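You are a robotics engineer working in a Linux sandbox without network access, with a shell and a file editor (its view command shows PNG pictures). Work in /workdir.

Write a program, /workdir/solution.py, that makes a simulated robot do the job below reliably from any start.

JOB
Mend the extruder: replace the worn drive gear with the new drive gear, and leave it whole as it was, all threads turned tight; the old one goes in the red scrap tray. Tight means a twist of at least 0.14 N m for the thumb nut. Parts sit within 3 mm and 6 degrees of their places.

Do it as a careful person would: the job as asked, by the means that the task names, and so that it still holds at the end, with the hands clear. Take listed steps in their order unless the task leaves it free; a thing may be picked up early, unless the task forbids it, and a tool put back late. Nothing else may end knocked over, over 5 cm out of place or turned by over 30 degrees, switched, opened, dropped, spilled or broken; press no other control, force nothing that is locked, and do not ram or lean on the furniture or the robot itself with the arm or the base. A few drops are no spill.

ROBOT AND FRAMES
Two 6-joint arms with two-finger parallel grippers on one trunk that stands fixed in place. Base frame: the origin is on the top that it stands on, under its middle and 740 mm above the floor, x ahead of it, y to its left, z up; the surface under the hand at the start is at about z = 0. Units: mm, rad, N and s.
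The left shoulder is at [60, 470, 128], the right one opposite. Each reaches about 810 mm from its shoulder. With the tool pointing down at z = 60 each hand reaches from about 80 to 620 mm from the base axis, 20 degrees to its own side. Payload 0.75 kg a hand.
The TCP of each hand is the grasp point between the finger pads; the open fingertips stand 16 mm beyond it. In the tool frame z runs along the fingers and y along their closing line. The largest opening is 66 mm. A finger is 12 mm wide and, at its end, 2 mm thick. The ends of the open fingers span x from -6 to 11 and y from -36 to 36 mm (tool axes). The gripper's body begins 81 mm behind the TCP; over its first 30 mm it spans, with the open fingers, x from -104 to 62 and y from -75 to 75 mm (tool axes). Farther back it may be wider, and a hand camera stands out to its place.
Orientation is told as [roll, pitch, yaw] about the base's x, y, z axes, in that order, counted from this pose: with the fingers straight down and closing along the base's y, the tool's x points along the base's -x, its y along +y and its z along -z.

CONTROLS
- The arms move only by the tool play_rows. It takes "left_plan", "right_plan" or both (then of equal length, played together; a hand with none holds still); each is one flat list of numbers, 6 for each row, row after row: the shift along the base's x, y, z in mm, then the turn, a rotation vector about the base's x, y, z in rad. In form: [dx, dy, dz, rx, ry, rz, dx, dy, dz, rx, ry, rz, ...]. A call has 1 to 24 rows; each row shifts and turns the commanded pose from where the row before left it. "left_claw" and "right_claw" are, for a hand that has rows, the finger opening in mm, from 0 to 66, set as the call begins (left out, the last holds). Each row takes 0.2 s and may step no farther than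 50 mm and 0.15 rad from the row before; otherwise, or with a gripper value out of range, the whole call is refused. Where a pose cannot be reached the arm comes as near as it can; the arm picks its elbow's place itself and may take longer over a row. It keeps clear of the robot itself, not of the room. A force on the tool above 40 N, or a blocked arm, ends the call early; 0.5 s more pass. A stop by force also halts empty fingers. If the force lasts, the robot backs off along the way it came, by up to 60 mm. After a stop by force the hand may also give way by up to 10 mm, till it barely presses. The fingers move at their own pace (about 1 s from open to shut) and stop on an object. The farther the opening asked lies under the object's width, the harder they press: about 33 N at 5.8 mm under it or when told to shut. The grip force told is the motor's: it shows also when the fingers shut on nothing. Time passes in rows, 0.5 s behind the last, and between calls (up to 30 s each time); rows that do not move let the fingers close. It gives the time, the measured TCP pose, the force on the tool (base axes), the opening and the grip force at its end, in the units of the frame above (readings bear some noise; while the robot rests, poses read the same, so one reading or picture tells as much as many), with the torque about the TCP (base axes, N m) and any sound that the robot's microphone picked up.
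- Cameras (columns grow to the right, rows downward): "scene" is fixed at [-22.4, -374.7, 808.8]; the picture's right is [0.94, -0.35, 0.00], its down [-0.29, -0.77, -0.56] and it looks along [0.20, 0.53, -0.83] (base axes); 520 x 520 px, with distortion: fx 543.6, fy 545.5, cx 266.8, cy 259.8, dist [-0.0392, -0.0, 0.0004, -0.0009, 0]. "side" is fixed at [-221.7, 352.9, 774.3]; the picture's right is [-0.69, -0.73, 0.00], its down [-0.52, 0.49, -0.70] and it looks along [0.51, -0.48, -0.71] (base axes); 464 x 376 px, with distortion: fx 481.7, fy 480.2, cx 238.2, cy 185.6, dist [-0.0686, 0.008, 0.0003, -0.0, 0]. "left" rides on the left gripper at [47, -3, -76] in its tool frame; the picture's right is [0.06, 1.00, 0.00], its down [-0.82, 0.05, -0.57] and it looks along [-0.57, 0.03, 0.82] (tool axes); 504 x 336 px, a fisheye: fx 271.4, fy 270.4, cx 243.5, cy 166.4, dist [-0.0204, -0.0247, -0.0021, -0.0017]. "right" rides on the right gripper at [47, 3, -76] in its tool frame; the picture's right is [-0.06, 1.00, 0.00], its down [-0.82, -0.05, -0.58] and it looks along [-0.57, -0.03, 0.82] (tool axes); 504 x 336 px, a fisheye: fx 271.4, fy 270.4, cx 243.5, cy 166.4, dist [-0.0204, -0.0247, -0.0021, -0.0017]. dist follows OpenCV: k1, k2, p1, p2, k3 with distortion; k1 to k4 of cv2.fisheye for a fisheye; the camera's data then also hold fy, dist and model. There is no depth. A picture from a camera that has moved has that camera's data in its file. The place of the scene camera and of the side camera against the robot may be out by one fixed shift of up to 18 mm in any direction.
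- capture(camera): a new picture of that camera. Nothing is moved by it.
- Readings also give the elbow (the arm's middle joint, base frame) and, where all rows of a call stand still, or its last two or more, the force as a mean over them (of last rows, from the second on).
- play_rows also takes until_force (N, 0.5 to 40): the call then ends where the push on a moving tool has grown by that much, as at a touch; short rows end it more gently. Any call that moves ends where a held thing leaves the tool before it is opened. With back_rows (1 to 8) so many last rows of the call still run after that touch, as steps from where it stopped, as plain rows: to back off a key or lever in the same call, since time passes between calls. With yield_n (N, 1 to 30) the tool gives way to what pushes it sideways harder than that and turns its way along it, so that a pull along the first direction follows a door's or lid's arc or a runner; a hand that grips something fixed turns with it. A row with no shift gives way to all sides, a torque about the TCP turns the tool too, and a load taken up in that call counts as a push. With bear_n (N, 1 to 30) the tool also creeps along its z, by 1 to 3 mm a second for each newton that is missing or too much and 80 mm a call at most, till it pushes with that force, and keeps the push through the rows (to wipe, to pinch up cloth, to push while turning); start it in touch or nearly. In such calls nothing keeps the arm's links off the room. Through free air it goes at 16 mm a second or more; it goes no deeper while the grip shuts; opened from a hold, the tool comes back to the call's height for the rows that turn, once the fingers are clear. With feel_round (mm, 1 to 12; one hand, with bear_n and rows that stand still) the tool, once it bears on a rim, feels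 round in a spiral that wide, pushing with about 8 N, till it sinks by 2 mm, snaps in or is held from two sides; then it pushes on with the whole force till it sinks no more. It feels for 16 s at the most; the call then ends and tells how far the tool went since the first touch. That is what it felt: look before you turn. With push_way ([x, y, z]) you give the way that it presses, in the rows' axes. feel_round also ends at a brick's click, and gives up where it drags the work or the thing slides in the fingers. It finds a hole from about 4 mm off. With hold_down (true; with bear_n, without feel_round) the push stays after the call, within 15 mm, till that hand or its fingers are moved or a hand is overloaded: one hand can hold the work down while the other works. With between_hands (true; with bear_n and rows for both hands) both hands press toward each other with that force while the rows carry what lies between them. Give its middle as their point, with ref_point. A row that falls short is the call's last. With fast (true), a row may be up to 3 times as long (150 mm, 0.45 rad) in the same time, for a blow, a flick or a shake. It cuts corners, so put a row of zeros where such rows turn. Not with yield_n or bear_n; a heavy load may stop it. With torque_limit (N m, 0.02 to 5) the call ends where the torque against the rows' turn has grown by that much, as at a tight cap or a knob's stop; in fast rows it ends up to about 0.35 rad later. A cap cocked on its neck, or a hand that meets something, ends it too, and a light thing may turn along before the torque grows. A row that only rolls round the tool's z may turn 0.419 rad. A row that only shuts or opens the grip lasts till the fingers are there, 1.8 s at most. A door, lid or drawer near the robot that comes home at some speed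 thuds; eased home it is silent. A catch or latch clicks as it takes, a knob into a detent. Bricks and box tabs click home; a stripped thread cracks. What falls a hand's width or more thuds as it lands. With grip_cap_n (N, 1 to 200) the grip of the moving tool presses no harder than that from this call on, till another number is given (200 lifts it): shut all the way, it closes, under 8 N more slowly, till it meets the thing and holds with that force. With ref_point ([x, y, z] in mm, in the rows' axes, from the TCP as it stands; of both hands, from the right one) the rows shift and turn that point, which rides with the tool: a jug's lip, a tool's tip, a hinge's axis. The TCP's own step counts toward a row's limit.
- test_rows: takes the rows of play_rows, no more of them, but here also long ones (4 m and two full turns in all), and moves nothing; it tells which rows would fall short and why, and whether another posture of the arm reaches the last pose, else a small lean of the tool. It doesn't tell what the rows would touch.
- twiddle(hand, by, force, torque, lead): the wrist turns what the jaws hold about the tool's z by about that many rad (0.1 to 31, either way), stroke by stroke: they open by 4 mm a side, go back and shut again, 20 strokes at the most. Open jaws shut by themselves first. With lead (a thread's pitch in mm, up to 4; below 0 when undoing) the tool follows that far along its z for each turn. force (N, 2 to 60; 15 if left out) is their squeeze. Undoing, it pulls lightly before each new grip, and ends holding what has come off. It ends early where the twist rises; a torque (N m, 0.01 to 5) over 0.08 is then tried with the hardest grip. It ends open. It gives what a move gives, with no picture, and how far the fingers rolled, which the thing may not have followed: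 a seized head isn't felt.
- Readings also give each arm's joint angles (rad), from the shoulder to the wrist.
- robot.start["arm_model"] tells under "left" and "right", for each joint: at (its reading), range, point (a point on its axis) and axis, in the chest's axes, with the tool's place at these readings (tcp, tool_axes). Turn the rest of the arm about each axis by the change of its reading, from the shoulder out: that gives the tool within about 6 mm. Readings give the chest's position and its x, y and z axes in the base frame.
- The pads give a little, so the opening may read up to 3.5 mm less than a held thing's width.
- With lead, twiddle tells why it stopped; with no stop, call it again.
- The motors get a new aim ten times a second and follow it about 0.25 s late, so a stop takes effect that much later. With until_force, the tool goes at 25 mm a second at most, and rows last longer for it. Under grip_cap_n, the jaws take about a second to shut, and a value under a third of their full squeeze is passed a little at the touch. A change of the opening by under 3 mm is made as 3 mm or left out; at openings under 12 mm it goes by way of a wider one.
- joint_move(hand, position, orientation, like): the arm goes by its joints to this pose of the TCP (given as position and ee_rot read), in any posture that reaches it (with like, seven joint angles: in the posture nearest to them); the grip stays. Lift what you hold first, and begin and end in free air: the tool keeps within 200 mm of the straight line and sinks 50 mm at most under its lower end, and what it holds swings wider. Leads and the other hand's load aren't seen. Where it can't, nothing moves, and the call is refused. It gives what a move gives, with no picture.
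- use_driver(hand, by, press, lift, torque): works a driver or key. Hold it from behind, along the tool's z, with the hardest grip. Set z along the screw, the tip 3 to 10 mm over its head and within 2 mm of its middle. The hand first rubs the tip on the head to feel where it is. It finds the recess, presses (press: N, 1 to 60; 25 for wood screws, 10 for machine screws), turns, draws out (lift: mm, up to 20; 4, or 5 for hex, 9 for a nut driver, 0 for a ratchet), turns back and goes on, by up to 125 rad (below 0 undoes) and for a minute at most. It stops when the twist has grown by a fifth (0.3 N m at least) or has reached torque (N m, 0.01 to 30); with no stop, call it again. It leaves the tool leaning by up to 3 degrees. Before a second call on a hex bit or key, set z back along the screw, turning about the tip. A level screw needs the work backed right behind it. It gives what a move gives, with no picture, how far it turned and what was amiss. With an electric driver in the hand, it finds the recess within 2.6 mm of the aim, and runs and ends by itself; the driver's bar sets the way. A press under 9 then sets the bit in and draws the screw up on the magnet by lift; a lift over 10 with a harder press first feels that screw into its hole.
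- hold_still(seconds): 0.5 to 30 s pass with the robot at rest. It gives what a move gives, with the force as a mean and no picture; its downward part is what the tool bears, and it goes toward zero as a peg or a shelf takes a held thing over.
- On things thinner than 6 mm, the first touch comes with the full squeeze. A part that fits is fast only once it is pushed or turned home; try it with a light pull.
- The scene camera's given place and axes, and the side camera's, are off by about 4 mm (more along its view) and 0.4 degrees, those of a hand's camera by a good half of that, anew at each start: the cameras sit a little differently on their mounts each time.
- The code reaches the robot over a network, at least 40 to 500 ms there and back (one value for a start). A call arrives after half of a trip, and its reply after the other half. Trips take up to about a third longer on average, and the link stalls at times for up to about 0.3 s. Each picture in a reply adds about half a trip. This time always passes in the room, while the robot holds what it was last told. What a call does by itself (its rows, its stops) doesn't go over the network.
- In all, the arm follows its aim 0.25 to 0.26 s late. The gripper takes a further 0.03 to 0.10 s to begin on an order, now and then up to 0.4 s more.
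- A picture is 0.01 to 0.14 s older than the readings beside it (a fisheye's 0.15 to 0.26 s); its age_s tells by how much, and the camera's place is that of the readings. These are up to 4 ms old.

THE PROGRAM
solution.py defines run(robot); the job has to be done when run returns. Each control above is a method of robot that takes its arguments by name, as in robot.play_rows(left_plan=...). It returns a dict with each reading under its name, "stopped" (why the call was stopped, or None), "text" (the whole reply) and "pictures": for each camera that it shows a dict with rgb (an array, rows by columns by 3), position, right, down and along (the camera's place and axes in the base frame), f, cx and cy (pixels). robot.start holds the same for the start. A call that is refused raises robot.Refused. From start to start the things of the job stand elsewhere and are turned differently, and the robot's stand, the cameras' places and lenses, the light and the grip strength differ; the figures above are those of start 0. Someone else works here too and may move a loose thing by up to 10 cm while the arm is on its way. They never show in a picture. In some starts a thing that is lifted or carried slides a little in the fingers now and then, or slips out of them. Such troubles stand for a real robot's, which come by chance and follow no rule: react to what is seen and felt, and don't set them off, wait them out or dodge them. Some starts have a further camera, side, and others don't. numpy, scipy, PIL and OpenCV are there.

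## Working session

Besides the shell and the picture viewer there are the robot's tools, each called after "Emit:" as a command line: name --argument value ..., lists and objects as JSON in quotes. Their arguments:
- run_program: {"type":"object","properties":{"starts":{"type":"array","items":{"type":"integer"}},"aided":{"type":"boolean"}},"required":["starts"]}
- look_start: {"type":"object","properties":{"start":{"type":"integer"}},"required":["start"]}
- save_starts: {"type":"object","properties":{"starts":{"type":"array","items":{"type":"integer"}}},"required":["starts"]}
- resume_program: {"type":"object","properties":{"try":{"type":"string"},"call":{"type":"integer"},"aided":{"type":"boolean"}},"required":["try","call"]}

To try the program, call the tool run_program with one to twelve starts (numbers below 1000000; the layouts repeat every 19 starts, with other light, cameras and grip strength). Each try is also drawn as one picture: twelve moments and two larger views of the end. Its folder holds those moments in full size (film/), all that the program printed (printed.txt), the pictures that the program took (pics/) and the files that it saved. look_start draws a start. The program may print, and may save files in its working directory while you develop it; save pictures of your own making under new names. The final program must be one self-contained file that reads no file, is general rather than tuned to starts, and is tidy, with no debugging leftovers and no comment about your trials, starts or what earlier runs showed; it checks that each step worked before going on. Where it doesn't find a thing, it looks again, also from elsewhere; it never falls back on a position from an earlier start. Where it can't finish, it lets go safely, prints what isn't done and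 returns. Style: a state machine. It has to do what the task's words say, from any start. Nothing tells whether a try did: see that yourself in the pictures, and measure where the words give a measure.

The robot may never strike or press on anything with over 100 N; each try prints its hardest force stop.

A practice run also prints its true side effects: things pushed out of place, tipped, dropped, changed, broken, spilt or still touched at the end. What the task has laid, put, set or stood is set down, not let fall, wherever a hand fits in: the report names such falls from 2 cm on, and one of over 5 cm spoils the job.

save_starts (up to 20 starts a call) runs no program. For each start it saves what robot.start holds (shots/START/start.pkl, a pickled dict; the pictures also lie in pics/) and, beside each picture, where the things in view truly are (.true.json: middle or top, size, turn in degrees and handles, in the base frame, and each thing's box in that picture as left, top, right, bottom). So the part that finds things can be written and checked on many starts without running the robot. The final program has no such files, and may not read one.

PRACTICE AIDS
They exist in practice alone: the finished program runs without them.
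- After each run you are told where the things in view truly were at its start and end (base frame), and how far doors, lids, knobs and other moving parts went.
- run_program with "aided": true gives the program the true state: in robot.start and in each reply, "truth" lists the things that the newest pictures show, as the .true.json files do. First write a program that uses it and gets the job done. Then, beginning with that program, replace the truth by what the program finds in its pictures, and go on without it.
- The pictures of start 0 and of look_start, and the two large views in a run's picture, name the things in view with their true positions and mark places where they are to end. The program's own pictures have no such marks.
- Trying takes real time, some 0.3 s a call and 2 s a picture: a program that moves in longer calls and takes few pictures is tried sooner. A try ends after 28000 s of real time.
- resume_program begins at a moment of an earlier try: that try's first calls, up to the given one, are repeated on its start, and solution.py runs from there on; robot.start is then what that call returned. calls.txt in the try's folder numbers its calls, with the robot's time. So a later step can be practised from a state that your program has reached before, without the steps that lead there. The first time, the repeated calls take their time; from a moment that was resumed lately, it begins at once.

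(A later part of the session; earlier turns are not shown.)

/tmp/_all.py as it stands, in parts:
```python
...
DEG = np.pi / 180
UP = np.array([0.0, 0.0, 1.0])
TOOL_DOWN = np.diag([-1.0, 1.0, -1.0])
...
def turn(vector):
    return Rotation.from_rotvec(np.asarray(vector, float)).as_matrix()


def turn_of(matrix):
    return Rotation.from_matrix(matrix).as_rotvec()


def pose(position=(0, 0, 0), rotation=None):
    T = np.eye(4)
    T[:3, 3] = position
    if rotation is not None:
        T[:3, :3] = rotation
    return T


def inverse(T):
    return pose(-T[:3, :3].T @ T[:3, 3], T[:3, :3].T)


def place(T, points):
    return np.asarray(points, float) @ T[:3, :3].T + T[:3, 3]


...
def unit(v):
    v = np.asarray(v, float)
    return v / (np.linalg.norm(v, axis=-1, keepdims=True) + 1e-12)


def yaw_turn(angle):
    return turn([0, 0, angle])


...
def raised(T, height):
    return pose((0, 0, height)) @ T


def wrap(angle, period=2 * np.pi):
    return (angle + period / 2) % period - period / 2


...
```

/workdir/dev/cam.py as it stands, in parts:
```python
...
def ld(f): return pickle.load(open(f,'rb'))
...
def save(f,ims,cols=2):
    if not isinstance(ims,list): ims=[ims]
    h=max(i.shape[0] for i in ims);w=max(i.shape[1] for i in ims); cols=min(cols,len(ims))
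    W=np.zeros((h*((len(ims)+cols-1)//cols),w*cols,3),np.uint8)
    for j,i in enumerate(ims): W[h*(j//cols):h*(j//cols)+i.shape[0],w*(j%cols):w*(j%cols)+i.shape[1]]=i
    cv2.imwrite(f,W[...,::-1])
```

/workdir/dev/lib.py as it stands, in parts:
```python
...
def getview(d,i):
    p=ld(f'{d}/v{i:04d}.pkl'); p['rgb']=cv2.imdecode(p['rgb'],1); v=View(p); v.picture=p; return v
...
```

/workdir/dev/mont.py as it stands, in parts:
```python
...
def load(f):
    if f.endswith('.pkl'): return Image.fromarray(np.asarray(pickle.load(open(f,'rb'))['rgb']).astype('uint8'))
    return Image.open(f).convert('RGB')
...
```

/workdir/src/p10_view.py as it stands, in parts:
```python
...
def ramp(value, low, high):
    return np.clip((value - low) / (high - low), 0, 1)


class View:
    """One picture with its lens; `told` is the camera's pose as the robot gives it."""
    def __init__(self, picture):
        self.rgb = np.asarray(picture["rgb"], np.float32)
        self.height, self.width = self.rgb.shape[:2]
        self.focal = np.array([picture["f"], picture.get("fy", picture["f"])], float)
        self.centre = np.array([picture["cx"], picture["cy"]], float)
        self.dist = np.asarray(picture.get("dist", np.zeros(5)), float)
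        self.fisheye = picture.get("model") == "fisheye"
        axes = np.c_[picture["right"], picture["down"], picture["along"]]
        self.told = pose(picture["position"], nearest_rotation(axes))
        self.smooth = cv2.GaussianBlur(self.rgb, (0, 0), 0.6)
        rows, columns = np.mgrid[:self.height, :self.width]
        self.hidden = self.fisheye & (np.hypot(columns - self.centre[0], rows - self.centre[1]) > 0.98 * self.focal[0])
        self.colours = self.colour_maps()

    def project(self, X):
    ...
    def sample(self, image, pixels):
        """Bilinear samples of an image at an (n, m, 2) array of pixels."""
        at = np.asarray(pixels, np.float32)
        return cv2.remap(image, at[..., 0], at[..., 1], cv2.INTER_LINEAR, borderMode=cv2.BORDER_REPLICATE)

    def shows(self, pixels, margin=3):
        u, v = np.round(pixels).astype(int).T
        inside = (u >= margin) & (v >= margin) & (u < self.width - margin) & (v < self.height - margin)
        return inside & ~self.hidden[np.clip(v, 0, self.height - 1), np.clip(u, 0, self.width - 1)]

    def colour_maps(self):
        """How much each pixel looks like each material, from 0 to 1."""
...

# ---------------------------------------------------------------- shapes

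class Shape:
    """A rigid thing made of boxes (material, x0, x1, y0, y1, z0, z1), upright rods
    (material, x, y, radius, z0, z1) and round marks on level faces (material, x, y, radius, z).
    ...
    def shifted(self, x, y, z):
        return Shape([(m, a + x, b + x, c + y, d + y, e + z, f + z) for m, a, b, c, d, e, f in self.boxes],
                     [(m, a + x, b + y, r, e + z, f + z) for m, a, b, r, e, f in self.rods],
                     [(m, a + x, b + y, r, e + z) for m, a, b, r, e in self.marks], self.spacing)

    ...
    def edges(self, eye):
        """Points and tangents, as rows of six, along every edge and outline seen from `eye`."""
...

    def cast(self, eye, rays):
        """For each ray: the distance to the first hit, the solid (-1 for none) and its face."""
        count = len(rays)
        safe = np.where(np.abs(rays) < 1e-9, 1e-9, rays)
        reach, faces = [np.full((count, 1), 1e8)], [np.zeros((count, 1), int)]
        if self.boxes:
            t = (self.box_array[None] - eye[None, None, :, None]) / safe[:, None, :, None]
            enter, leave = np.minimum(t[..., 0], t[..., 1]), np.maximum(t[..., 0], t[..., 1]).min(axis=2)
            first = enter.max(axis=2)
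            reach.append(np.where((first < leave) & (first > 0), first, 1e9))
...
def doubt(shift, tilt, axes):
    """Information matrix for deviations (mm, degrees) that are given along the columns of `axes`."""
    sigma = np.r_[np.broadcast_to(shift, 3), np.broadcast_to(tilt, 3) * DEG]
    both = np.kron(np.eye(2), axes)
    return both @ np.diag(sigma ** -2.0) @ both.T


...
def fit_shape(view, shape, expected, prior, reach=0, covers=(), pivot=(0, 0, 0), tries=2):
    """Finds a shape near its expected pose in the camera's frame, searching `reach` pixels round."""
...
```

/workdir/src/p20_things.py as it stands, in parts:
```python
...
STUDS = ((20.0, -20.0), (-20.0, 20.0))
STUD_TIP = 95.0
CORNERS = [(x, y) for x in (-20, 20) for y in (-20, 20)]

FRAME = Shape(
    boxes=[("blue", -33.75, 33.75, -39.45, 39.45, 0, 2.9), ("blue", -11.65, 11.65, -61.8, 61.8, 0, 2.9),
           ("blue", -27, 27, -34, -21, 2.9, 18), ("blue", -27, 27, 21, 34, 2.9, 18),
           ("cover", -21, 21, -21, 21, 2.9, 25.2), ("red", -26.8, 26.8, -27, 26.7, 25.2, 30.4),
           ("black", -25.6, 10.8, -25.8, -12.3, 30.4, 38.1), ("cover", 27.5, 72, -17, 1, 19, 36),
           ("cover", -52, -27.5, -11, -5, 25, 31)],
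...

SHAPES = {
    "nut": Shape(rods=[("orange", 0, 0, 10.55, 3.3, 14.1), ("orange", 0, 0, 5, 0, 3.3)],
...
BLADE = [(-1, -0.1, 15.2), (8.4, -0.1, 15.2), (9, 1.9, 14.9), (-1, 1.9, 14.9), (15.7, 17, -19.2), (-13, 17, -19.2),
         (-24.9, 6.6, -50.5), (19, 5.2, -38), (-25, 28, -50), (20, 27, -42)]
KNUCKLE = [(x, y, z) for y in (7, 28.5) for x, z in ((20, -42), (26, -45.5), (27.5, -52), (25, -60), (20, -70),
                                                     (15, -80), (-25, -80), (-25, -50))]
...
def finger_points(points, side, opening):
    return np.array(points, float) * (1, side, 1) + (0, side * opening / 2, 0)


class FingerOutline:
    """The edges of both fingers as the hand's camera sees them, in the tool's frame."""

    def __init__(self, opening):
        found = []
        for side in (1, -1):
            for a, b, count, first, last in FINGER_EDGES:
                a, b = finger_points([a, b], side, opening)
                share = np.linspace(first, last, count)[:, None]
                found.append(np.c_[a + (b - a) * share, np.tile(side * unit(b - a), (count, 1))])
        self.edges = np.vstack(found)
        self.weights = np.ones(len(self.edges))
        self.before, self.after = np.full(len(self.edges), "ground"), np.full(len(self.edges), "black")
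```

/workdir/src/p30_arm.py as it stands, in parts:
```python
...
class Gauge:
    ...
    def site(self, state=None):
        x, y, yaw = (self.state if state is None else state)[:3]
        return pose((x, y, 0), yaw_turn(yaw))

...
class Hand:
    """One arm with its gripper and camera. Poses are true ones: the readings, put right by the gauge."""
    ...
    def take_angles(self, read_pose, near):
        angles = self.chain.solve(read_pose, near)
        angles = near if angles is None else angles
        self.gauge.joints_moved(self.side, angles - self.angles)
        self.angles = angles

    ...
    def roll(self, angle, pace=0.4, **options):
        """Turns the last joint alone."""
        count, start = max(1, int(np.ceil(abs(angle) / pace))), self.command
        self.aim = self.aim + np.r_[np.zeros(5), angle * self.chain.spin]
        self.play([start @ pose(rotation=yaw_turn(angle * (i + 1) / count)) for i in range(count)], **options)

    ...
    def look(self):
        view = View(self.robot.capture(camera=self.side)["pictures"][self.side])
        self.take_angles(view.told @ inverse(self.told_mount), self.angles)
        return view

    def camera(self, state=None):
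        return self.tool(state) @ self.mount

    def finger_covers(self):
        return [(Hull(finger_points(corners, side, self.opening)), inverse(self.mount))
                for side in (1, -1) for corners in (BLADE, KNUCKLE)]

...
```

View /tmp/v.png

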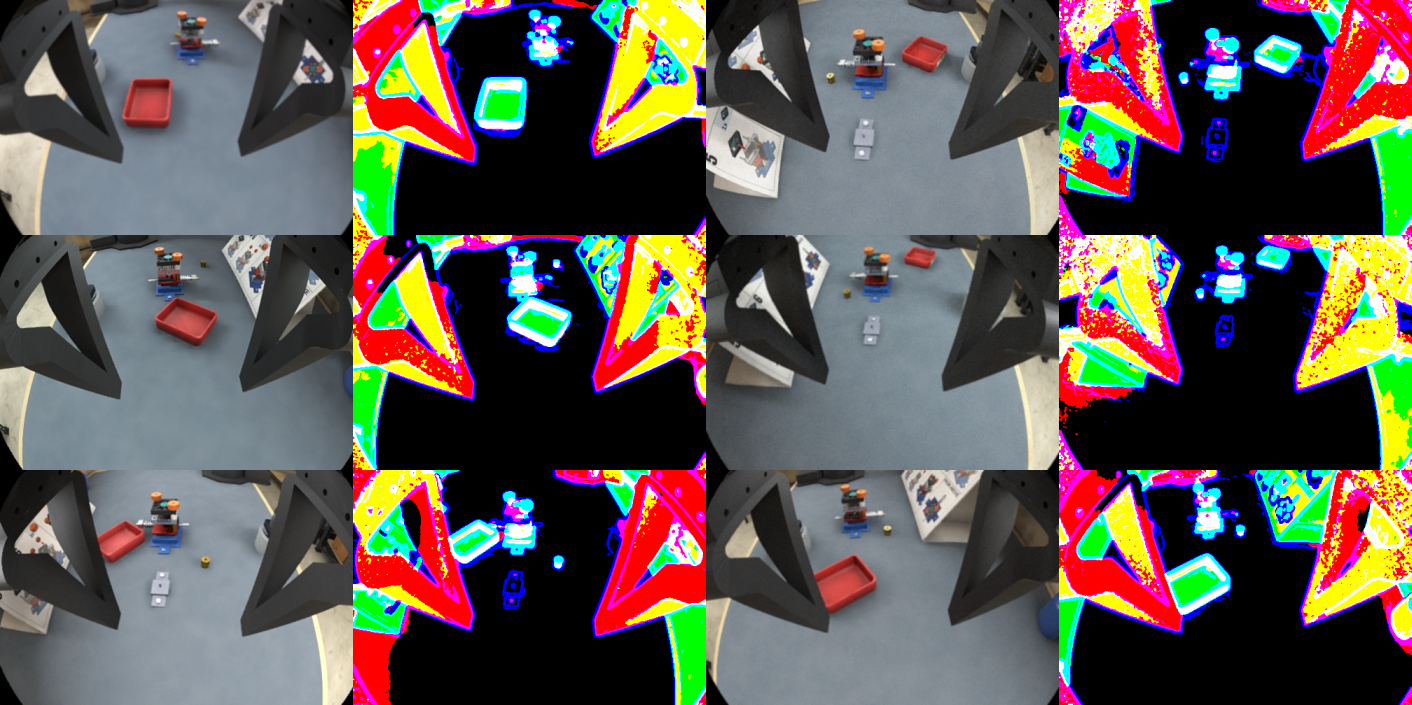

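```bash
cd /workdir; python3 - <<'E'
p='src/p10_view.py'; s=open(p).read()
s=s.replace('''

# ---------------------------------------------------------------- shapes
''','''
    def bare(self):
        """1 where the picture shows the plain mat, else 0."""
        log = np.log(cv2.GaussianBlur(self.rgb, (0, 0), 1.0) + 10) - self.mat
        light = log.mean(axis=2)
        tint = np.linalg.norm(log - light[..., None], axis=2)
        edge = np.hypot(*[np.abs(cv2.Sobel(log, -1, i, 1 - i)).max(axis=2) for i in (0, 1)]) / 8
        return ((light > -0.7) & (light < 0.45) & (tint < 0.12) & (edge < 0.025)).astype(np.float32)


class TopView:
    """A picture laid flat on a level plane over the bench."""

    CELL = 2.0
    GRID = np.stack(np.meshgrid(np.arange(-80, 560, CELL), np.arange(-460, 460, CELL), indexing="ij"), axis=-1)

    def __init__(self, view, camera, height):
        points = np.dstack([self.GRID, np.full(self.GRID.shape[:2], height)]).reshape(-1, 3)
        local = place(inverse(camera), points)
        pixels = view.project(local)
        steep = camera[2, 3] - height > 0.42 * np.linalg.norm(local, axis=1)
        seen = view.shows(pixels) & steep & (unit(local)[:, 2] > 0.5)
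        self.view, self.pixels = view, pixels.reshape(self.GRID.shape)
        self.seen = seen.reshape(self.GRID.shape[:2]) & (view.sample(view.fingers, self.pixels) == 0)

    def of(self, image):
        return self.view.sample(image, self.pixels) * self.seen

    @classmethod
    def cells(cls, points):
        index = np.round((np.asarray(points)[..., :2] - cls.GRID[0, 0]) / cls.CELL).astype(int)
        return tuple(np.moveaxis(np.clip(index, 0, np.array(cls.GRID.shape[:2]) - 1), -1, 0))

    @classmethod
    def round(cls, point, radius):
        return np.linalg.norm(cls.GRID - point[:2], axis=2) < radius

    @classmethod
    def mean(cls, image, radius, inner=-1):
        """The mean over a disc, or a ring, round each cell."""
        span = np.arange(-np.ceil(radius / cls.CELL), np.ceil(radius / cls.CELL) + 1) * cls.CELL
        distance = np.hypot(*np.meshgrid(span, span))
        kernel = ((distance <= radius) & (distance > inner)).astype(np.float32)
        return cv2.filter2D(image.astype(np.float32), -1, kernel / kernel.sum())

    @classmethod
    def peaks(cls, image, least, count):
        image = cv2.GaussianBlur(image.astype(np.float32), (0, 0), 1.0)
        found = np.argwhere((image == ndimage.maximum_filter(image, 9)) & (image > least))
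        return [cls.GRID[i, j] for i, j in sorted(found, key=lambda cell: -image[cell[0], cell[1]])[:count]]


# ---------------------------------------------------------------- shapes
''')
s=s.replace('''        self.colours = self.colour_maps()
''','''        self.fingers = np.zeros((self.height, self.width), np.float32)
        self.colours = self.colour_maps()
''')
s=s.replace('''    def cast(self, eye, rays):
        """For each ray''','''    def distance(self, points):
        """How far the nearest of the points lies outside the shape; below 0 if inside."""
        gaps = [np.abs(points[:, None] - self.box_array.mean(axis=2)) - np.ptp(self.box_array, axis=2) / 2]
        for _, x, y, radius, low, high in self.rods:
            across = np.hypot(points[:, 0] - x, points[:, 1] - y) - radius
            along = np.abs(points[:, 2] - (low + high) / 2) - (high - low) / 2
            gaps.append(np.c_[across, along, np.minimum(across, 0)][:, None])
        gaps = np.concatenate(gaps, axis=1)
        return (np.linalg.norm(np.maximum(gaps, 0), axis=2) + np.minimum(gaps.max(axis=2), 0)).min()

    def cast(self, eye, rays):
        """For each ray''')
open(p,'w').write(s)

p='src/p20_things.py'; s=open(p).read()
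s=s.replace('''SHAPES = {''','''EXTRUDER_ROOM = Shape(boxes=[("cover", -34, 34, -40, 40, 0, 19), ("cover", -12, 12, -62, 62, 0, 7),
                             ("cover", -31, 31, -31, 31, 0, 101), ("cover", -53, 74, -18, 2, 18, 37)])
TRAY = Shape(boxes=[("red", -50, 50, -40, 40, 0, 28)])
TRAY_FLOOR = 4.0
TRUNK = Shape(rods=[("cover", 0, 0, 46, 0, 100), ("cover", 0, 0, 23, 0, 900)])

SHAPES = {''')
s=s.replace('''

class FingerOutline:''','''

def filled(corners):
    """Points spread through the convex body that has these corners."""
    corners = np.array(corners, float)
    i, j = np.triu_indices(len(corners), 1)
    return np.vstack([corners] + [corners[i] + share * (corners[j] - corners[i]) for share in (0.12, 0.3, 0.5, 0.7, 0.88)])


def gripper_points(opening):
    """Points of both fingers, and of the gripper's body, in the tool's frame."""
    fingers = np.vstack([finger_points(np.vstack([filled(BLADE), KNUCKLE]), side, opening) for side in (1, -1)])
    body = np.stack(np.meshgrid(np.linspace(-104, 62, 12), np.linspace(-75, 75, 11), (-81, -111, -150)), axis=-1)
    return fingers, body.reshape(-1, 3)


class FingerOutline:''')
open(p,'w').write(s)

p='src/p30_arm.py'; s=open(p).read()
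s=s.replace('''        self.take_angles(view.told @ inverse(self.told_mount), self.angles)
''','''        self.take_angles(view.told @ inverse(self.told_mount), self.angles)
        for side in (1, -1):
            for corners in (BLADE, KNUCKLE):
                pixels = view.project(place(inverse(self.mount), finger_points(filled(corners), side, self.opening)))
                cv2.fillConvexPoly(view.fingers, cv2.convexHull(pixels.astype(np.int32)), 1.0)
        view.fingers = cv2.dilate(view.fingers, np.ones((9, 9)))
''')
open(p,'w').write(s)
E
cat > src/p40_bench.py <<'E'


# ---------------------------------------------------------------- the bench

class Part:
    """A part of the extruder. Its pose is in the base frame when it is loose, in the tool's when held."""

    KINDS = {  # colour, width, height, height of the grip's middle, square
        "nut": ("orange", 21.1, 14.1, 8.2, False), "fan": ("black", 49.8, 11, 6.5, True),
        "spacer": ("white", 12, 11, 6.5, False), "sink": (None, 50.1, 12, 7, True),
        "worn": ("black", 15.5, 18, 13.2, False), "gear": ("gold", 15.5, 18, 13.2, False)}

    def __init__(self, name, kind, seat, twist=0.0, where="fitted"):
        self.name, self.kind, self.shape = name, kind, SHAPES[kind]
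        self.colour, self.width, self.height, self.hold, self.square = self.KINDS[kind]
        self.radius = self.width / 2 * (np.sqrt(2) if self.square else 1)
        self.middle = np.array([0, 0, self.height / 2])
        self.pad = np.array([0.0 if kind == "nut" else 2.5, 0, 11])
        self.on_shaft = kind in ("gear", "worn")
        self.post_tip = SHAFT_TIP if self.on_shaft else STUD_TIP
        self.opening = min(66.0, self.width + 15)
        self.seat = pose(seat, yaw_turn(twist))
        self.where, self.pose, self.hand = where, None, None
        self.rise, self.tight = 0.0, False

    def grasp(self, T, rotation):
        """The tool's pose, turned as given, with its pads on the part at pose T."""
        on_end = abs(T[2, 2]) < 0.7
        height = self.hold if T[2, 2] > 0.7 else self.height - self.hold if not on_end else self.height / 2
        centre = place(T, (0, 0, height))
        centre[2] = max(centre[2], self.top(T) - 7) if T[2, 2] < 0.7 else centre[2]
        return pose(centre, rotation) @ pose(-self.pad)

    def heights(self, T):
        return place(T, self.shape.edges(np.zeros(3))[:, :3])[:, 2]

    def top(self, T):
        return self.heights(T).max()

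    def resting(self, point, rotation, floor=0.0):
        """The pose, turned as given, in which the part rests on the floor with its middle over the point."""
        T = pose((point[0], point[1], 0), rotation) @ pose(-self.middle)
        return raised(T, floor - self.heights(T).min())

    def ways_to_lie(self):
        """Turns that between them come near every way in which the part can rest."""
        yaws = np.arange(0, np.pi / (2 if self.kind == "fan" else 1), np.pi / 8) if self.square else [0.0]
        flat = [yaw_turn(yaw) for yaw in yaws]
        if self.kind not in ("spacer", "gear", "worn"):
            flat += [rotation @ turn((np.pi, 0, 0)) for rotation in flat]
        yaws = np.arange(0, np.pi * (2 if self.kind in ("nut", "fan", "sink") else 1), np.pi / 8)
        return flat + [yaw_turn(yaw) @ turn((np.pi / 2, 0, 0)) for yaw in yaws]


def leaning(yaw, lean):
    """The tool's turn; a lean above 0 lowers the side that bears the camera."""
    return yaw_turn(yaw) @ turn((0, -lean, 0)) @ TOOL_DOWN


def upright_lean(in_tool):
    """The lean of the tool at which a part, turned as given in the tool's frame, stands upright."""
    return np.arctan2(-in_tool[0, 2], -in_tool[2, 2])


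def resting_lean(in_tool):
    """The lean at which to set a held part down, and the quarter turns that it then lacks to stand upright."""
    for quarters in (0, 1, -1, 2):
        lean = wrap(upright_lean(in_tool) - quarters * np.pi / 2)
        if LEANS[0] - 8 * DEG < lean < LEANS[1] + 8 * DEG:
            return np.clip(lean, *LEANS), abs(quarters)


def extruder_signs(view, camera):
    """Where a picture shows the fan's hub with the nuts beside it, and at which yaw of the extruder."""
    hub = TopView.mean(TopView(view, camera, 86).of(view.colours["teal"]), 8)
    nuts = TopView.mean(TopView(view, camera, 97).of(view.colours["orange"]), 8)
    yaws = np.arange(-np.pi / 2, np.pi / 2, 7.5 * DEG)
    pairs = np.array([sum(np.roll(nuts, np.round(-(yaw_turn(yaw)[:2, :2] @ stud) / TopView.CELL).astype(int), (0, 1))
                          for stud in STUDS) for yaw in yaws])
    return hub * pairs.max(axis=0) / 2, yaws[pairs.argmax(axis=0)]


def find_tray(view, camera):
    """The pose of the red tray in a picture, or None."""
    red = TopView(view, camera, 22).of(view.colours["red"]) > 0.5
    labels, count = ndimage.label(ndimage.binary_closing(red, iterations=2))
    for label in range(1, count + 1):
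        points = TopView.GRID[labels == label]
        if len(points) * TopView.CELL ** 2 > 5200:
            centre, sides, angle = cv2.minAreaRect(points.astype(np.float32))
            if 86 < max(sides) < 122 and 66 < min(sides) < 100:
                return pose((*centre, 0), yaw_turn(angle * DEG + (sides[1] > sides[0]) * np.pi / 2))
    return None


def fit_loose(view, camera, part, T, covers, reach, shift=4.0, yaw=6.0):
    """Fits a part that rests near pose T; gives its pose and the share of its edges that agree."""
    prior = doubt((shift, shift, 1.5), (1, 1, yaw), camera[:3, :3].T)
    fit = fit_shape(view, part.shape, inverse(camera) @ T, prior, reach, covers, part.middle)
    found = camera @ fit.seen
    spin = turn_of(found[:3, :3] @ T[:3, :3].T)[2] if part.square or abs(T[2, 2]) < 0.7 else 0.0
    level = pose(place(found, part.middle), yaw_turn(spin) @ T[:3, :3]) @ pose(-part.middle)
    return level, fit.agreement * min(1.0, fit.count / 25)


def likely_spots(view, camera, part, skip):
    """Points at which a picture shows something like the part with open ground round it."""
    top = TopView(view, camera, 0.6 * part.height)
    bare = view.bare()
    likeness = (1 - bare) * (np.clip(view.colours[part.colour], 0, 1) if part.colour else 1)
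    ground = top.of(np.maximum(bare, view.colours["red"]))
    ring = [TopView.mean(image, part.radius + 20, part.radius + 8) for image in (ground, top.seen)]
    score = TopView.mean(top.of(likeness), 0.45 * part.width) * ramp(ring[0] / (ring[1] + 0.05), 0.25, 0.6)
    for point, radius in skip:
        score[TopView.round(point, radius)] = 0
    return TopView.peaks(score, 0.25, 3)


class Bench:
    """What is known of the bench top: where it is bare, and what stands on it."""

    def __init__(self, gauge, parts):
        self.gauge, self.parts, self.tray = gauge, parts, None
        self.bare = np.zeros(TopView.GRID.shape[:2], bool)

    def take_in(self, view, camera, afresh=False):
        """Adds what a picture shows of the bare mat; where `afresh` is set, it overrules older pictures."""
        top = TopView(view, camera, 0)
        self.bare = (top.of(view.bare()) > 0.5) | (self.bare & ~(top.seen & afresh))

    def loose_parts(self, but=None):
        return [part for part in self.parts if part.where == "loose" and part is not but]

    def assembly(self):
        shape = FRAME
        for part in self.parts:
            if part.where == "fitted":
                shape = shape + part.shape.shifted(*(part.seat[:3, 3] + part.rise * UP))
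        return shape

    def free_room(self, but):
        """For each cell, how far off the nearest thing is."""
        taken = ~self.bare
        for part in self.loose_parts(but):
            taken = taken | TopView.round(place(part.pose, part.middle), part.radius)
        return ndimage.distance_transform_edt(~taken) * TopView.CELL

    def gap_gauge(self, part, around):
        """A function that tells how much room the gripper has in a pose. Things that are known only
        as not being the mat count as being higher the wider they are, except round the given point."""
        solids = [(TRUNK, np.eye(4)), (EXTRUDER_ROOM, inverse(self.gauge.site()))]
        solids += [(other.shape, inverse(other.pose)) for other in self.loose_parts(part)]
        if self.tray is not None:
            solids.append((TRAY, inverse(self.tray)))
        unknown = ~self.bare & ~TopView.round(around, part.radius + 14)
        heights = np.where(unknown, 4 + 1.3 * TopView.CELL * ndimage.distance_transform_edt(unknown), -50)
        fingers, body = gripper_points(part.opening)

        def gap(T):
            gaps = []
            for points, spare in ((place(T, fingers), 0), (place(T, body), 5)):
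                gaps += [shape.distance(place(back, points)) - spare for shape, back in solids]
                gaps.append((points[:, 2] - heights[TopView.cells(points)]).min() - spare + 6)
            return min(gaps)

        return gap
E
python3 - <<'E'
p='/workdir/src/p20_things.py'; s=open(p).read()
s=s.replace("STUD_TIP = 95.0\n","STUD_TIP, SHAFT_TIP = 95.0, 48.0\nLEANS = (-38 * DEG, 52 * DEG)\n")
open(p,'w').write(s)
E
cat > /tmp/t1.py <<'E'
import sys,time,json; sys.path.insert(0,'/workdir/dev')
from lib import *
for s in list(range(38)):
    st=ld(f'shots/{s}/start.pkl'); T={}
    for f in glob.glob(f'shots/{s}/pics/*.true.json')+glob.glob(f'shots/{(s+19)%38}/pics/*.true.json'):
        for th in json.load(open(f))['things']: T.setdefault(th['name'],th)
    c=np.array(T['cooling fan']['centre'][:2]); out=[]
    for n,p in st['pictures'].items():
        v=View(p); sc,yw=extruder_signs(v,v.told); pk=TopView.peaks(sc,.02,3)
        out.append(n[:2]+' '+' '.join('%s%.2f(%d,%d)'%('*' if np.linalg.norm(q-c)<45 else '',sc[TopView.cells(q)],np.linalg.norm(q-c),yw[TopView.cells(q)]/DEG) for q in pk))
    print(s,' | '.join(out))
E
time python3 /tmp/t1.py
```

```text
0 sc *0.86(8,0) 0.08(248,37) | ri 0.05(238,15) | le 0.03(240,-14) | si *0.71(14,0) 0.07(232,0) 0.07(275,-22)
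1 sc 0.12(226,-22) 0.07(169,0) *0.04(3,0) | ri 0.08(201,37) | le 0.16(225,-22) | si *0.97(17,0)
2 sc *0.48(18,0) 0.16(238,45) 0.11(245,-37) | ri 0.03(238,52) | le 0.15(257,-37) | si *0.22(18,0) 0.07(213,0) 0.06(253,-37)
3 sc *0.62(13,0) 0.15(295,45) 0.11(293,-37) | ri  | le 0.07(297,-29) | si *0.60(16,0) 0.05(275,0) 0.03(293,-22)
4 sc *0.58(7,7) | ri  | le  | si *0.48(12,0) 0.07(233,37) 0.03(243,-44)
5 sc *0.39(10,0) 0.20(240,-22) 0.12(172,-7) | ri 0.03(202,-22) | le 0.14(265,-37) | si *0.24(11,0)
6 sc *0.71(12,0) 0.18(166,52) 0.16(242,-44) | ri 0.03(201,15) | le 0.16(252,-22) | si *0.53(9,0) 0.06(167,-14)
7 sc *0.86(9,0) 0.08(84,-29) | ri *0.66(13,0) | le 0.10(173,-52) 0.02(104,-37) | si *0.48(10,0) 0.04(91,-7)
8 sc *0.19(15,0) 0.17(235,-37) 0.09(164,-7) | ri 0.06(209,-44) | le 0.08(197,-44) 0.04(170,-22) | si *0.72(16,0) 0.08(175,45) 0.04(209,-44)
9 sc *0.34(18,0) 0.11(208,82) | ri *0.86(12,7) 0.12(182,22) | le  | si *0.51(14,0)
10 sc *0.76(14,0) 0.14(299,52) | ri 0.10(294,22) 0.07(306,-44) | le *0.05(26,-14) | si *0.50(20,0) 0.04(280,0)
11 sc *0.93(13,0) 0.17(262,0) | ri 0.15(240,37) | le *0.25(3,-7) 0.10(280,-22) 0.11(240,0) | si 
12 sc *0.30(23,7) 0.05(100,45) 0.05(205,-52) | ri  | le 0.13(209,-67) 0.06(128,-14) | si *0.58(16,-7) 0.06(129,-22) 0.05(210,-52)
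13 sc *0.60(1,0) 0.10(170,52) 0.05(232,-44) | ri  | le  | si *0.53(11,0)
14 sc *0.70(20,0) 0.15(86,52) 0.12(152,-52) | ri *0.94(20,-7) 0.04(129,15) | le *0.50(8,7) 0.17(155,-37) 0.09(104,-14) | si *0.66(11,0)
15 sc *0.23(14,0) 0.13(269,60) 0.06(271,-37) | ri 0.12(266,22) 0.12(262,-37) | le *0.88(23,-7) 0.18(247,-22) | si *1.00(12,0)
16 sc 0.18(209,-29) *0.17(20,0) 0.06(165,-7) | ri *0.98(2,0) 0.12(195,-37) 0.07(195,15) | le *0.46(17,-7) | si *0.89(5,0) 0.09(225,75) 0.08(201,-37)
17 sc *0.37(11,0) 0.16(279,-44) | ri 0.11(255,15) | le *0.46(14,-7) 0.16(283,-37) | si *0.69(11,0) 0.05(277,-37)
18 sc *0.27(16,0) 0.15(149,67) 0.11(207,-44) | ri 0.07(218,-44) 0.03(163,-22) | le 0.10(220,-37) 0.03(187,-22) | si 
19 sc *0.72(15,0) 0.22(220,52) 0.19(253,-37) | ri 0.05(240,22) | le 0.16(269,-22) | si *0.36(5,0) 0.09(256,-29) 0.06(201,-7)
20 sc *0.62(26,0) 0.06(214,0) | ri 0.08(202,30) | le 0.12(225,-22) *0.05(13,-14) | si *0.76(14,0) 0.14(211,45)
21 sc *0.95(17,0) 0.13(239,7) | ri  | le 0.20(261,-37) | si *0.43(17,0)
22 sc *0.93(20,0) 0.07(282,22) 0.05(267,-37) | ri  | le  | si *0.77(10,0) 0.04(271,0)
23 sc 0.21(259,-37) 0.09(202,-14) *0.07(15,0) | ri 0.13(235,-37) 0.09(225,15) | le 0.06(267,-44) | si *0.38(13,0)
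24 sc *0.76(1,0) 0.21(240,-37) 0.14(177,-7) | ri 0.03(210,22) | le 0.14(262,-37) | si *0.58(11,0) 0.05(228,-37)
25 sc *0.71(21,0) 0.09(175,45) | ri 0.05(189,22) | le 0.05(218,-14) | si *0.22(5,0)
26 sc *0.35(16,-7) | ri *0.61(12,0) | le 0.07(172,-52) 0.02(104,-37) | si *0.30(10,0) 0.03(76,7)
27 sc *0.48(22,7) 0.14(188,52) 0.09(234,-44) | ri 0.05(207,-44) | le 0.12(193,-44) 0.06(168,-14) | si *0.47(15,0) 0.12(220,-37) 0.07(154,-7)
28 sc *0.61(18,7) 0.14(199,37) 0.11(210,-37) | ri  | le *0.70(4,-7) 0.22(210,-22) | si *0.12(12,-7) 0.06(156,7) 0.05(204,-22)
29 sc *0.84(3,-7) 0.09(299,37) 0.05(293,-22) | ri *0.98(12,-7) 0.17(288,15) | le *0.67(23,-7) | si 
30 sc *0.67(16,7) 0.10(275,45) 0.02(283,-37) | ri 0.12(241,22) | le 0.12(280,-22) | si *0.89(13,0)
31 sc *0.81(5,0) 0.16(116,30) 0.11(225,-67) | ri  | le 0.10(205,-67) 0.04(131,-37) | si *0.26(13,0) 0.08(131,-22)
32 sc *0.16(9,0) 0.14(179,60) 0.11(250,-52) | ri  | le  | si 
33 sc *0.79(15,0) 0.07(104,45) 0.05(150,-44) | ri 0.04(154,-44) | le *0.36(4,0) 0.12(154,-44) 0.07(104,-14) | si *0.87(10,0) 0.08(87,-14) 0.05(157,-44)
34 sc *0.82(21,0) 0.11(243,0) | ri 0.14(264,-22) 0.14(267,22) | le  | si *0.77(18,0) 0.13(275,45)
35 sc 0.08(203,-22) 0.06(160,0) *0.03(3,0) | ri 0.06(205,15) | le  | si 
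36 sc *0.38(16,0) 0.10(254,45) 0.05(273,-37) | ri *0.91(9,-7) 0.12(269,-44) 0.09(243,22) | le *0.47(14,-7) 0.11(279,-37) | si *0.44(6,0)
37 sc *0.56(23,0) 0.20(177,45) 0.16(250,-44) | ri 0.07(218,-44) | le 0.08(221,-37) 0.02(187,-22) | si *0.46(13,0)
real	0m12.237s
user	0m22.836s
sys	0m0.797s
```

```bash
cd /workdir; cat >> dev/lib.py <<'E'
def handview(d,e):
    v=getview(d,e['id']); h=Hand.__new__(Hand); h.mount=e['mount']; h.opening=e['opening']; h.mask_fingers(v); return v,h
E
python3 - <<'E'
p='/workdir/src/p30_arm.py'; s=open(p).read()
a=s.index("        for side in (1, -1):\n            for corners in (BLADE, KNUCKLE):\n                pixels"); b=s.index("        return view\n")
body=s[a:b]
s=s[:a]+"        self.mask_fingers(view)\n        return view\n\n    def mask_fingers(self, view):\n"+body+s[b+len("        return view\n"):]
open(p,'w').write(s)
E
cat > /tmp/t2.py <<'E'
import sys,time,json; sys.path.insert(0,'/workdir/dev')
from lib import *
part=Part('g','gear',(0,0,0)); ims=[]
for st in(10,1,4,8,9,11,18,29):
    d=f'runs/012_start{st}'; D,T=ld(d+'/data.pkl'); print('--',st); B=Bench(None,[])
    for e in D:
        if e['tag'] in('scene','side','home'): continue
        v,h=handview(d,e); tr={t['name']:t for t in v.picture['truth']}; o=e['side'][0]+' '+e['tag']; B.take_in(v,e['cam'])
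        t=find_tray(v,e['cam'])
        if t is not None: o+=' tray %s %d'%((t[:2,3]-T['scrap tray']['centre'][:2]).round(),wrap(np.arctan2(t[1,0],t[0,0])-T['scrap tray']['yaw']*DEG,np.pi/2)/DEG)
        g=np.array(tr.get('new drive gear',T['new drive gear'])['centre'])
        for p in likely_spots(v,e['cam'],part,[(e['site'][:3,3],30)]):
            t0=time.time(); R=[fit_loose(v,e['cam'],part,part.resting(p,r),h.finger_covers(),5) for r in part.ways_to_lie()]; a=np.array([r[1] for r in R]); b=R[a.argmax()][0]
            o+=' | %s up %.2f lie %.2f az %d (%.1fs)'%((place(b,part.middle)-g).round(),a[0],a[1:].max(),np.arctan2(b[1,2],b[0,2])/DEG,time.time()-t0)
        if st in(10,11,18) or '|' in o and np.abs(place(b,part.middle)-g).max()>12: print(o+('' if 'new drive gear' in tr else ' (unseen)'))
    ims.append(np.dstack([B.bare[::-1,::-1].astype('uint8')*255]*3)[::2,::2])
save('/tmp/v.png',ims,4)
E
time python3 /tmp/t2.py
```

```text
-- 10
l first tray [1. 5.] 1 | [-4.  1.  1.] up 0.48 lie 0.87 az -24 (0.2s) | [  70. -163.    1.] up 0.32 lie 0.52 az -22 (0.3s)
l second | [-5.  1.  1.] up 0.39 lie 0.90 az -27 (0.2s) | [  58. -165.    0.] up 0.26 lie 0.36 az -69 (0.3s) | [-19. -94.   1.] up 0.40 lie 0.42 az -21 (0.2s)
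l survey tray [-7.  4.] 0 | [  70. -116.    1.] up 0.20 lie 0.38 az 68 (0.3s)
l survey | [-5.  2.  1.] up 0.55 lie 0.66 az -40 (0.2s) | [  68. -170.    1.] up 0.29 lie 0.45 az -22 (0.3s)
l survey | [-4.  3.  1.] up 0.39 lie 0.74 az 0 (0.2s)
l survey tray [-3. 30.] 0 | [-5.  5.  2.] up 0.42 lie 0.75 az -24 (0.2s)
l gear150 | [-5.  1.  1.] up 0.42 lie 0.93 az -27 (0.2s) | [  62. -187.    0.] up 0.35 lie 0.47 az -43 (0.2s) | [  -9. -110.    1.] up 0.31 lie 0.35 az 46 (0.2s)
l gear125 | [-6.  1.  1.] up 0.32 lie 0.84 az -26 (0.2s) | [  68. -210.    0.] up 0.34 lie 0.53 az -24 (0.2s) | [ -12. -129.    1.] up 0.29 lie 0.37 az -68 (0.2s)
r first tray [-0.  1.] 0 | [0. 0. 1.] up 0.37 lie 0.59 az -22 (0.2s)
r second | [ 67. -25.   1.] up 0.31 lie 0.36 az -21 (0.2s)
r survey | [-0. -1.  1.] up 0.35 lie 0.62 az -22 (0.3s) | [83. -2.  0.] up 0.24 lie 0.58 az 21 (0.2s)
r survey tray [1. 1.] 0 | [-0. -1.  1.] up 0.39 lie 0.59 az -22 (0.2s)
r survey tray [ 1. -3.] 0 | [ 1. -5.  1.] up 0.47 lie 0.54 az -44 (0.2s)
r survey tray [ 1. -7.] 1 | [-4. -7.  0.] up 0.29 lie 0.64 az -89 (0.2s)
r tray150 tray [1. 3.] 1
-- 1
l first tray [7. 4.] 0 | [ -29. -132.   -2.] up 0.31 lie 0.57 az 44 (0.2s)
l second | [ 5.  0. -0.] up 0.98 lie 0.52 az 0 (0.2s) | [ -52. -122.   -1.] up 0.29 lie 0.42 az -45 (0.3s)
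l survey tray [7. 2.] 0 | [ -14. -145.   -1.] up 0.28 lie 0.54 az 21 (0.3s)
l gear150 | [ 5. -1. -1.] up 0.97 lie 0.49 az 0 (0.2s) | [-179.  -21.   -1.] up 0.31 lie 0.34 az -91 (0.3s)
l gear80 | [ -8. -37.  -1.] up 0.99 lie 0.47 az 0 (0.3s) | [-38. -90.  -1.] up 0.20 lie 0.24 az 0 (0.3s) | [172. -39.  -0.] up 0.35 lie 0.43 az -23 (0.3s)
l gear45 | [-157.  -80.   -1.] up 0.29 lie 0.37 az -68 (0.3s) | [ -35. -103.    0.] up 0.10 lie 0.08 az 0 (0.3s)
l tray150 tray [ 5. -1.] 0 | [ 25. -97.  -1.] up 0.37 lie 0.65 az -46 (0.2s)
r second tray [ 1. -2.] 0 | [ 2. -3.  0.] up 0.99 lie 0.90 az 0 (0.2s) | [-140.   16.   -2.] up 0.22 lie 0.51 az -25 (0.2s) | [-62. -48.  -1.] up 0.40 lie 0.43 az -2 (0.2s)
r survey tray [ 1. -1.] 0 | [-116.   16.   -1.] up 0.33 lie 0.53 az -22 (0.2s)
-- 4
l first tray [2. 5.] 1 | [-1.  3. -1.] up 0.99 lie 0.53 az 0 (0.2s) | [ -70. -192.   -2.] up 0.34 lie 0.47 az -22 (0.2s) | [-140. -132.   -1.] up 0.37 lie 0.42 az 23 (0.2s)
l second tray [1. 6.] 0 | [-1.  4. -1.] up 1.00 lie 0.48 az 0 (0.2s) | [ -73. -203.   -1.] up 0.25 lie 0.40 az -45 (0.2s) | [-139. -133.   -1.] up 0.32 lie 0.41 az 0 (0.3s)
l survey tray [-1.  3.] 0 | [ -70. -147.   -1.] up 0.20 lie 0.41 az -19 (0.3s)
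l survey tray [-1.  5.] 0 | [-0.  2. -1.] up 0.99 lie 0.54 az 0 (0.2s) | [ -79. -202.   -2.] up 0.24 lie 0.52 az 23 (0.2s)
l survey | [ 0.  2. -0.] up 0.99 lie 0.58 az 0 (0.2s) | [ -77. -261.   -1.] up 0.23 lie 0.77 az 21 (0.2s)
l survey | [ 1. -0. -1.] up 0.98 lie 0.90 az 0 (0.2s) | [ -69. -316.    1.] up 0.25 lie 0.68 az -22 (0.2s)
l gear150 tray [ 22. -11.] 18 | [-1.  1. -1.] up 0.97 lie 0.41 az 0 (0.2s) | [ -43. -125.   -0.] up 0.28 lie 0.27 az 0 (0.3s)
l gear80 | [-0.  1. -1.] up 0.93 lie 0.40 az 0 (0.3s) | [ -44. -129.   -2.] up 0.17 lie 0.29 az -20 (0.3s)
l gear45 | [-0.  1. -1.] up 0.92 lie 0.31 az 0 (0.3s) | [ -46. -139.   -2.] up 0.15 lie 0.30 az -20 (0.3s)
r second | [-2. -1. -0.] up 1.00 lie 0.93 az 0 (0.2s) | [-140.  -14.   -2.] up 0.29 lie 0.49 az -23 (0.2s) | [-63. -77.  -1.] up 0.23 lie 0.42 az -2 (0.2s)
r survey tray [-2. -0.] 0 | [-2.  0. -1.] up 0.99 lie 0.94 az 0 (0.2s) | [-143.   23.   -1.] up 0.27 lie 0.58 az 45 (0.2s) | [-72. -43.  -1.] up 0.30 lie 0.50 az 45 (0.2s)
r tray150 tray [-3.  1.] 0 | [-88.  -1.  -0.] up 0.31 lie 0.48 az -22 (0.2s)
-- 8
l first | [ 72. -89.  -2.] up 0.38 lie 0.46 az -46 (0.3s)
l second | [ 1.  5. -1.] up 0.96 lie 0.54 az 0 (0.2s) | [116. -73.  -1.] up 0.26 lie 0.36 az -90 (0.3s) | [327.  48.  -1.] up 0.37 lie 0.52 az 68 (0.3s)
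l survey | [ 77. -45.  -1.] up 0.33 lie 0.38 az -46 (0.3s) | [ 1.  5. -1.] up 0.66 lie 0.56 az 0 (0.3s) | [ 9. 26.  0.] up 0.35 lie 0.33 az 0 (0.2s)
l survey | [ 69. -99.  -1.] up 0.38 lie 0.59 az -46 (0.3s)
l survey tray [ 2. 33.] 4 | [-0.  1. -1.] up 0.76 lie 0.64 az 0 (0.2s) | [ 4.  8. -0.] up 0.53 lie 0.55 az -24 (0.2s) | [  78. -158.   -1.] up 0.29 lie 0.76 az -22 (0.2s)
l survey | [-1. -1. -2.] up 0.69 lie 0.86 az -97 (0.2s) | [ 4. 17.  0.] up 0.40 lie 0.35 az 0 (0.3s) | [46.  2. -0.] up 0.31 lie 0.40 az 22 (0.3s)
r first | [ 19. 172.  -2.] up 0.32 lie 0.74 az 22 (0.3s)
r second | [ 1.  1. -1.] up 0.98 lie 0.49 az 0 (0.2s) | [112.  61.  -1.] up 0.34 lie 0.47 az -21 (0.2s)
r survey | [0. 1. 0.] up 0.93 lie 0.72 az 0 (0.2s) | [ 17. 127.  -2.] up 0.18 lie 0.47 az 67 (0.3s)
r survey | [-0.  0.  0.] up 1.00 lie 0.73 az 0 (0.2s) | [ 10. 187.  -2.] up 0.29 lie 0.68 az 0 (0.2s)
-- 9
l second | [1. 2. 0.] up 0.93 lie 0.51 az 0 (0.2s) | [ -25. -146.   -1.] up 0.28 lie 0.36 az -91 (0.5s) | [-107.  -74.   -0.] up 0.41 lie 0.37 az 0 (0.4s)
l survey | [  -7. -165.   -2.] up 0.32 lie 0.54 az 46 (0.4s)
l survey | [ 1. -0. -3.] up 0.66 lie 0.96 az -71 (0.4s) | [-4. 18.  0.] up 0.49 lie 0.48 az 0 (0.4s)
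l gear150 | [-1.  0. -1.] up 0.95 lie 0.41 az 0 (0.3s) | [-153.  -68.   -2.] up 0.31 lie 0.33 az 0 (0.5s)
l gear125 | [-0.  2. -1.] up 0.93 lie 0.38 az 0 (0.4s) | [-167.  -80.   -1.] up 0.30 lie 0.44 az -21 (0.4s) | [ -5. -61.   0.] up 0.18 lie 0.15 az 0 (0.5s)
r second | [ 1.  1. -1.] up 0.98 lie 0.73 az 0 (0.3s) | [-105.   53.   -2.] up 0.32 lie 0.52 az -24 (0.4s)
r survey | [ 1.  1. -1.] up 0.97 lie 0.51 az 0 (0.3s) | [-76.  11.  -1.] up 0.34 lie 0.40 az -43 (0.4s) | [ -8. -59.  -1.] up 0.31 lie 0.37 az -65 (0.4s)
-- 11
l first | [ 7.  2. -1.] up 0.99 lie 0.55 az 0 (0.2s) | [ 152. -221.   -2.] up 0.36 lie 0.66 az 0 (0.2s)
l second tray [6. 4.] 0 | [ 6.  2. -1.] up 1.00 lie 0.46 az 0 (0.3s) | [ 120. -189.   -2.] up 0.29 lie 0.41 az -44 (0.3s) | [  52. -118.   -1.] up 0.34 lie 0.35 az 48 (0.2s)
l survey tray [8. 8.] 1 | [ 6.  3. -1.] up 0.98 lie 0.44 az 0 (0.2s) | [ 143. -179.   -2.] up 0.31 lie 0.52 az 46 (0.3s)
l survey | [ 6.  2. -1.] up 0.98 lie 0.57 az 0 (0.2s)
l survey | [ 7.  3. -1.] up 0.99 lie 0.83 az 0 (0.4s)
l survey | [ 7.  5. -1.] up 0.81 lie 0.87 az -92 (0.2s)
l gear150 | [ 6.  3. -1.] up 0.98 lie 0.44 az 0 (0.2s)
l gear80 | [ 6.  3. -1.] up 0.97 lie 0.36 az 0 (0.3s)
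l gear45 | [ 6.  3. -1.] up 0.99 lie 0.33 az 0 (0.2s)
l tray150 tray [ 6. -0.] 0 | [ 5. -0. -0.] up 0.96 lie 0.69 az 0 (0.2s) | [ -17. -102.   -2.] up 0.26 lie 0.47 az -23 (0.2s)
r first | [ 4.  5. -1.] up 0.97 lie 0.84 az 0 (0.2s)
r second | [ 2. -0. -1.] up 1.00 lie 0.80 az 0 (0.2s) | [48.  7. -1.] up 0.32 lie 0.41 az 65 (0.3s)
r survey | [ 2. -1. -1.] up 1.00 lie 0.53 az 0 (0.2s) | [ 75. -20.  -1.] up 0.45 lie 0.49 az -47 (0.3s)
r survey | [ 2. -1. -1.] up 1.00 lie 0.81 az 0 (0.2s)
r survey | [ 3.  1. -2.] up 0.82 lie 0.85 az -87 (0.2s)
r survey | [ 3.  4. -2.] up 0.82 lie 0.86 az -87 (0.2s) | [ 2. -8.  0.] up 0.55 lie 0.72 az 1 (0.2s)
r gear150 tray [-1. -2.] 0 | [ 0. -3. -1.] up 0.97 lie 0.42 az 0 (0.2s)
r gear80 | [-1. -2. -1.] up 0.96 lie 0.35 az 0 (0.3s)
r gear45 | [-1. -2. -2.] up 0.96 lie 0.35 az 0 (0.3s)
-- 18
l first tray [6. 0.] 2 | [ 0. -2. -0.] up 0.98 lie 0.82 az 0 (0.2s) | [-73. -46.  -1.] up 0.35 lie 0.46 az -68 (0.3s)
l second | [-3.  0.  0.] up 0.81 lie 0.63 az 0 (0.3s) | [-49. -51.  -1.] up 0.25 lie 0.39 az -23 (0.3s) | [-116.   25.   -1.] up 0.32 lie 0.38 az -19 (0.2s)
l survey tray [-2.  1.] 0 | [-3. -2. -1.] up 0.95 lie 0.54 az 0 (0.2s) | [-73.   1.  -1.] up 0.31 lie 0.43 az -67 (0.3s) | [-140.   71.   -1.] up 0.17 lie 0.42 az -65 (0.3s)
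l survey tray [-1.  3.] 0 | [-2. -2. -1.] up 0.94 lie 0.81 az 0 (0.2s) | [-68. -48.  -1.] up 0.34 lie 0.56 az -23 (0.2s)
l survey | [-2. -3. -1.] up 0.96 lie 0.85 az 0 (0.2s) | [ -71. -111.   -1.] up 0.41 lie 0.69 az -23 (0.2s) | [-141.  -46.   -1.] up 0.36 lie 0.56 az 0 (0.3s)
l survey | [ 0. -8. -2.] up 0.77 lie 0.86 az -88 (0.4s) | [ -67. -162.   -0.] up 0.32 lie 0.64 az 0 (0.2s) | [-0.  8. -0.] up 0.57 lie 0.64 az -89 (0.2s)
l gear150 | [-4. -1. -1.] up 0.96 lie 0.40 az 0 (0.2s)
l gear80 | [-4.  0. -1.] up 0.96 lie 0.39 az 0 (0.3s) | [-16.  42.  -0.] up 0.38 lie 0.09 az 0 (0.2s)
l gear45 | [-4.  0. -2.] up 0.96 lie 0.32 az 0 (0.3s) | [-12.  40.   0.] up 0.12 lie 0.06 az 0 (0.2s)
r first tray [-1. -4.] 1 | [-2. -1. -1.] up 0.96 lie 0.88 az 0 (0.2s)
r second | [-115.  145.   -2.] up 0.23 lie 0.41 az -23 (0.3s) | [-1. -2.  0.] up 0.62 lie 0.38 az 0 (0.3s) | [-33.  81.  -1.] up 0.28 lie 0.30 az 47 (0.3s)
r survey | [-2. -3.  0.] up 0.91 lie 0.55 az 0 (0.2s) | [-139.  175.   -2.] up 0.25 lie 0.60 az -20 (0.2s)
r survey tray [-1. -4.] 1 | [-2. -1. -1.] up 0.97 lie 0.71 az 0 (0.2s)
r survey tray [ 7. -4.] 0 | [-2. -7.  1.] up 0.91 lie 0.76 az 0 (0.2s)
r survey | [ -3. -13.   2.] up 0.92 lie 0.57 az 0 (0.3s)
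r gear150 | [-2. -2. -1.] up 0.91 lie 0.45 az 0 (0.2s)
r gear80 | [-24.  31.  -0.] up 0.87 lie 0.35 az 0 (0.3s) | [-48. 104.  -1.] up 0.15 lie 0.16 az -89 (0.3s)
r gear45 | [-39. 106.  -0.] up 0.16 lie 0.13 az 0 (0.3s)
r tray150 tray [-1. -1.] 0
-- 29
l first | [-3.  1.  1.] up 0.48 lie 0.91 az -26 (0.2s) | [  78. -160.    0.] up 0.32 lie 0.52 az -47 (0.4s)
l second | [-4.  1.  1.] up 0.39 lie 0.93 az -27 (0.2s) | [  50. -168.    0.] up 0.32 lie 0.44 az 67 (0.3s) | [-17. -99.   1.] up 0.32 lie 0.40 az 1 (0.3s)
l survey tray [-5.  3.] 0 | [  72. -119.    1.] up 0.17 lie 0.42 az 67 (0.3s)
l survey | [-4.  1.  1.] up 0.45 lie 0.94 az -26 (0.2s) | [  72. -171.    0.] up 0.32 lie 0.48 az 67 (0.3s)
l survey | [-3.  2.  1.] up 0.51 lie 0.81 az -25 (0.2s) | [  73. -230.    0.] up 0.28 lie 0.71 az 22 (0.2s)
l gear150 | [-4.  1.  1.] up 0.32 lie 0.90 az -27 (0.2s) | [  67. -192.    1.] up 0.37 lie 0.50 az -22 (0.2s) | [  -4. -118.    1.] up 0.33 lie 0.33 az -89 (0.2s)
l gear125 | [-4.  1.  1.] up 0.36 lie 0.84 az -26 (0.2s) | [  75. -219.    0.] up 0.32 lie 0.50 az -23 (0.2s) | [  -5. -133.    0.] up 0.28 lie 0.38 az 50 (0.2s)
r second | [-15.  35.   0.] up 0.26 lie 0.41 az 66 (0.2s) | [ 67. -26.   1.] up 0.31 lie 0.40 az -20 (0.2s)
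r survey | [-0. -1.  1.] up 0.52 lie 0.66 az -23 (0.3s) | [84. -4.  1.] up 0.28 lie 0.55 az 0 (0.2s)
real	1m14.379s
user	1m35.693s
sys	0m0.456s
```

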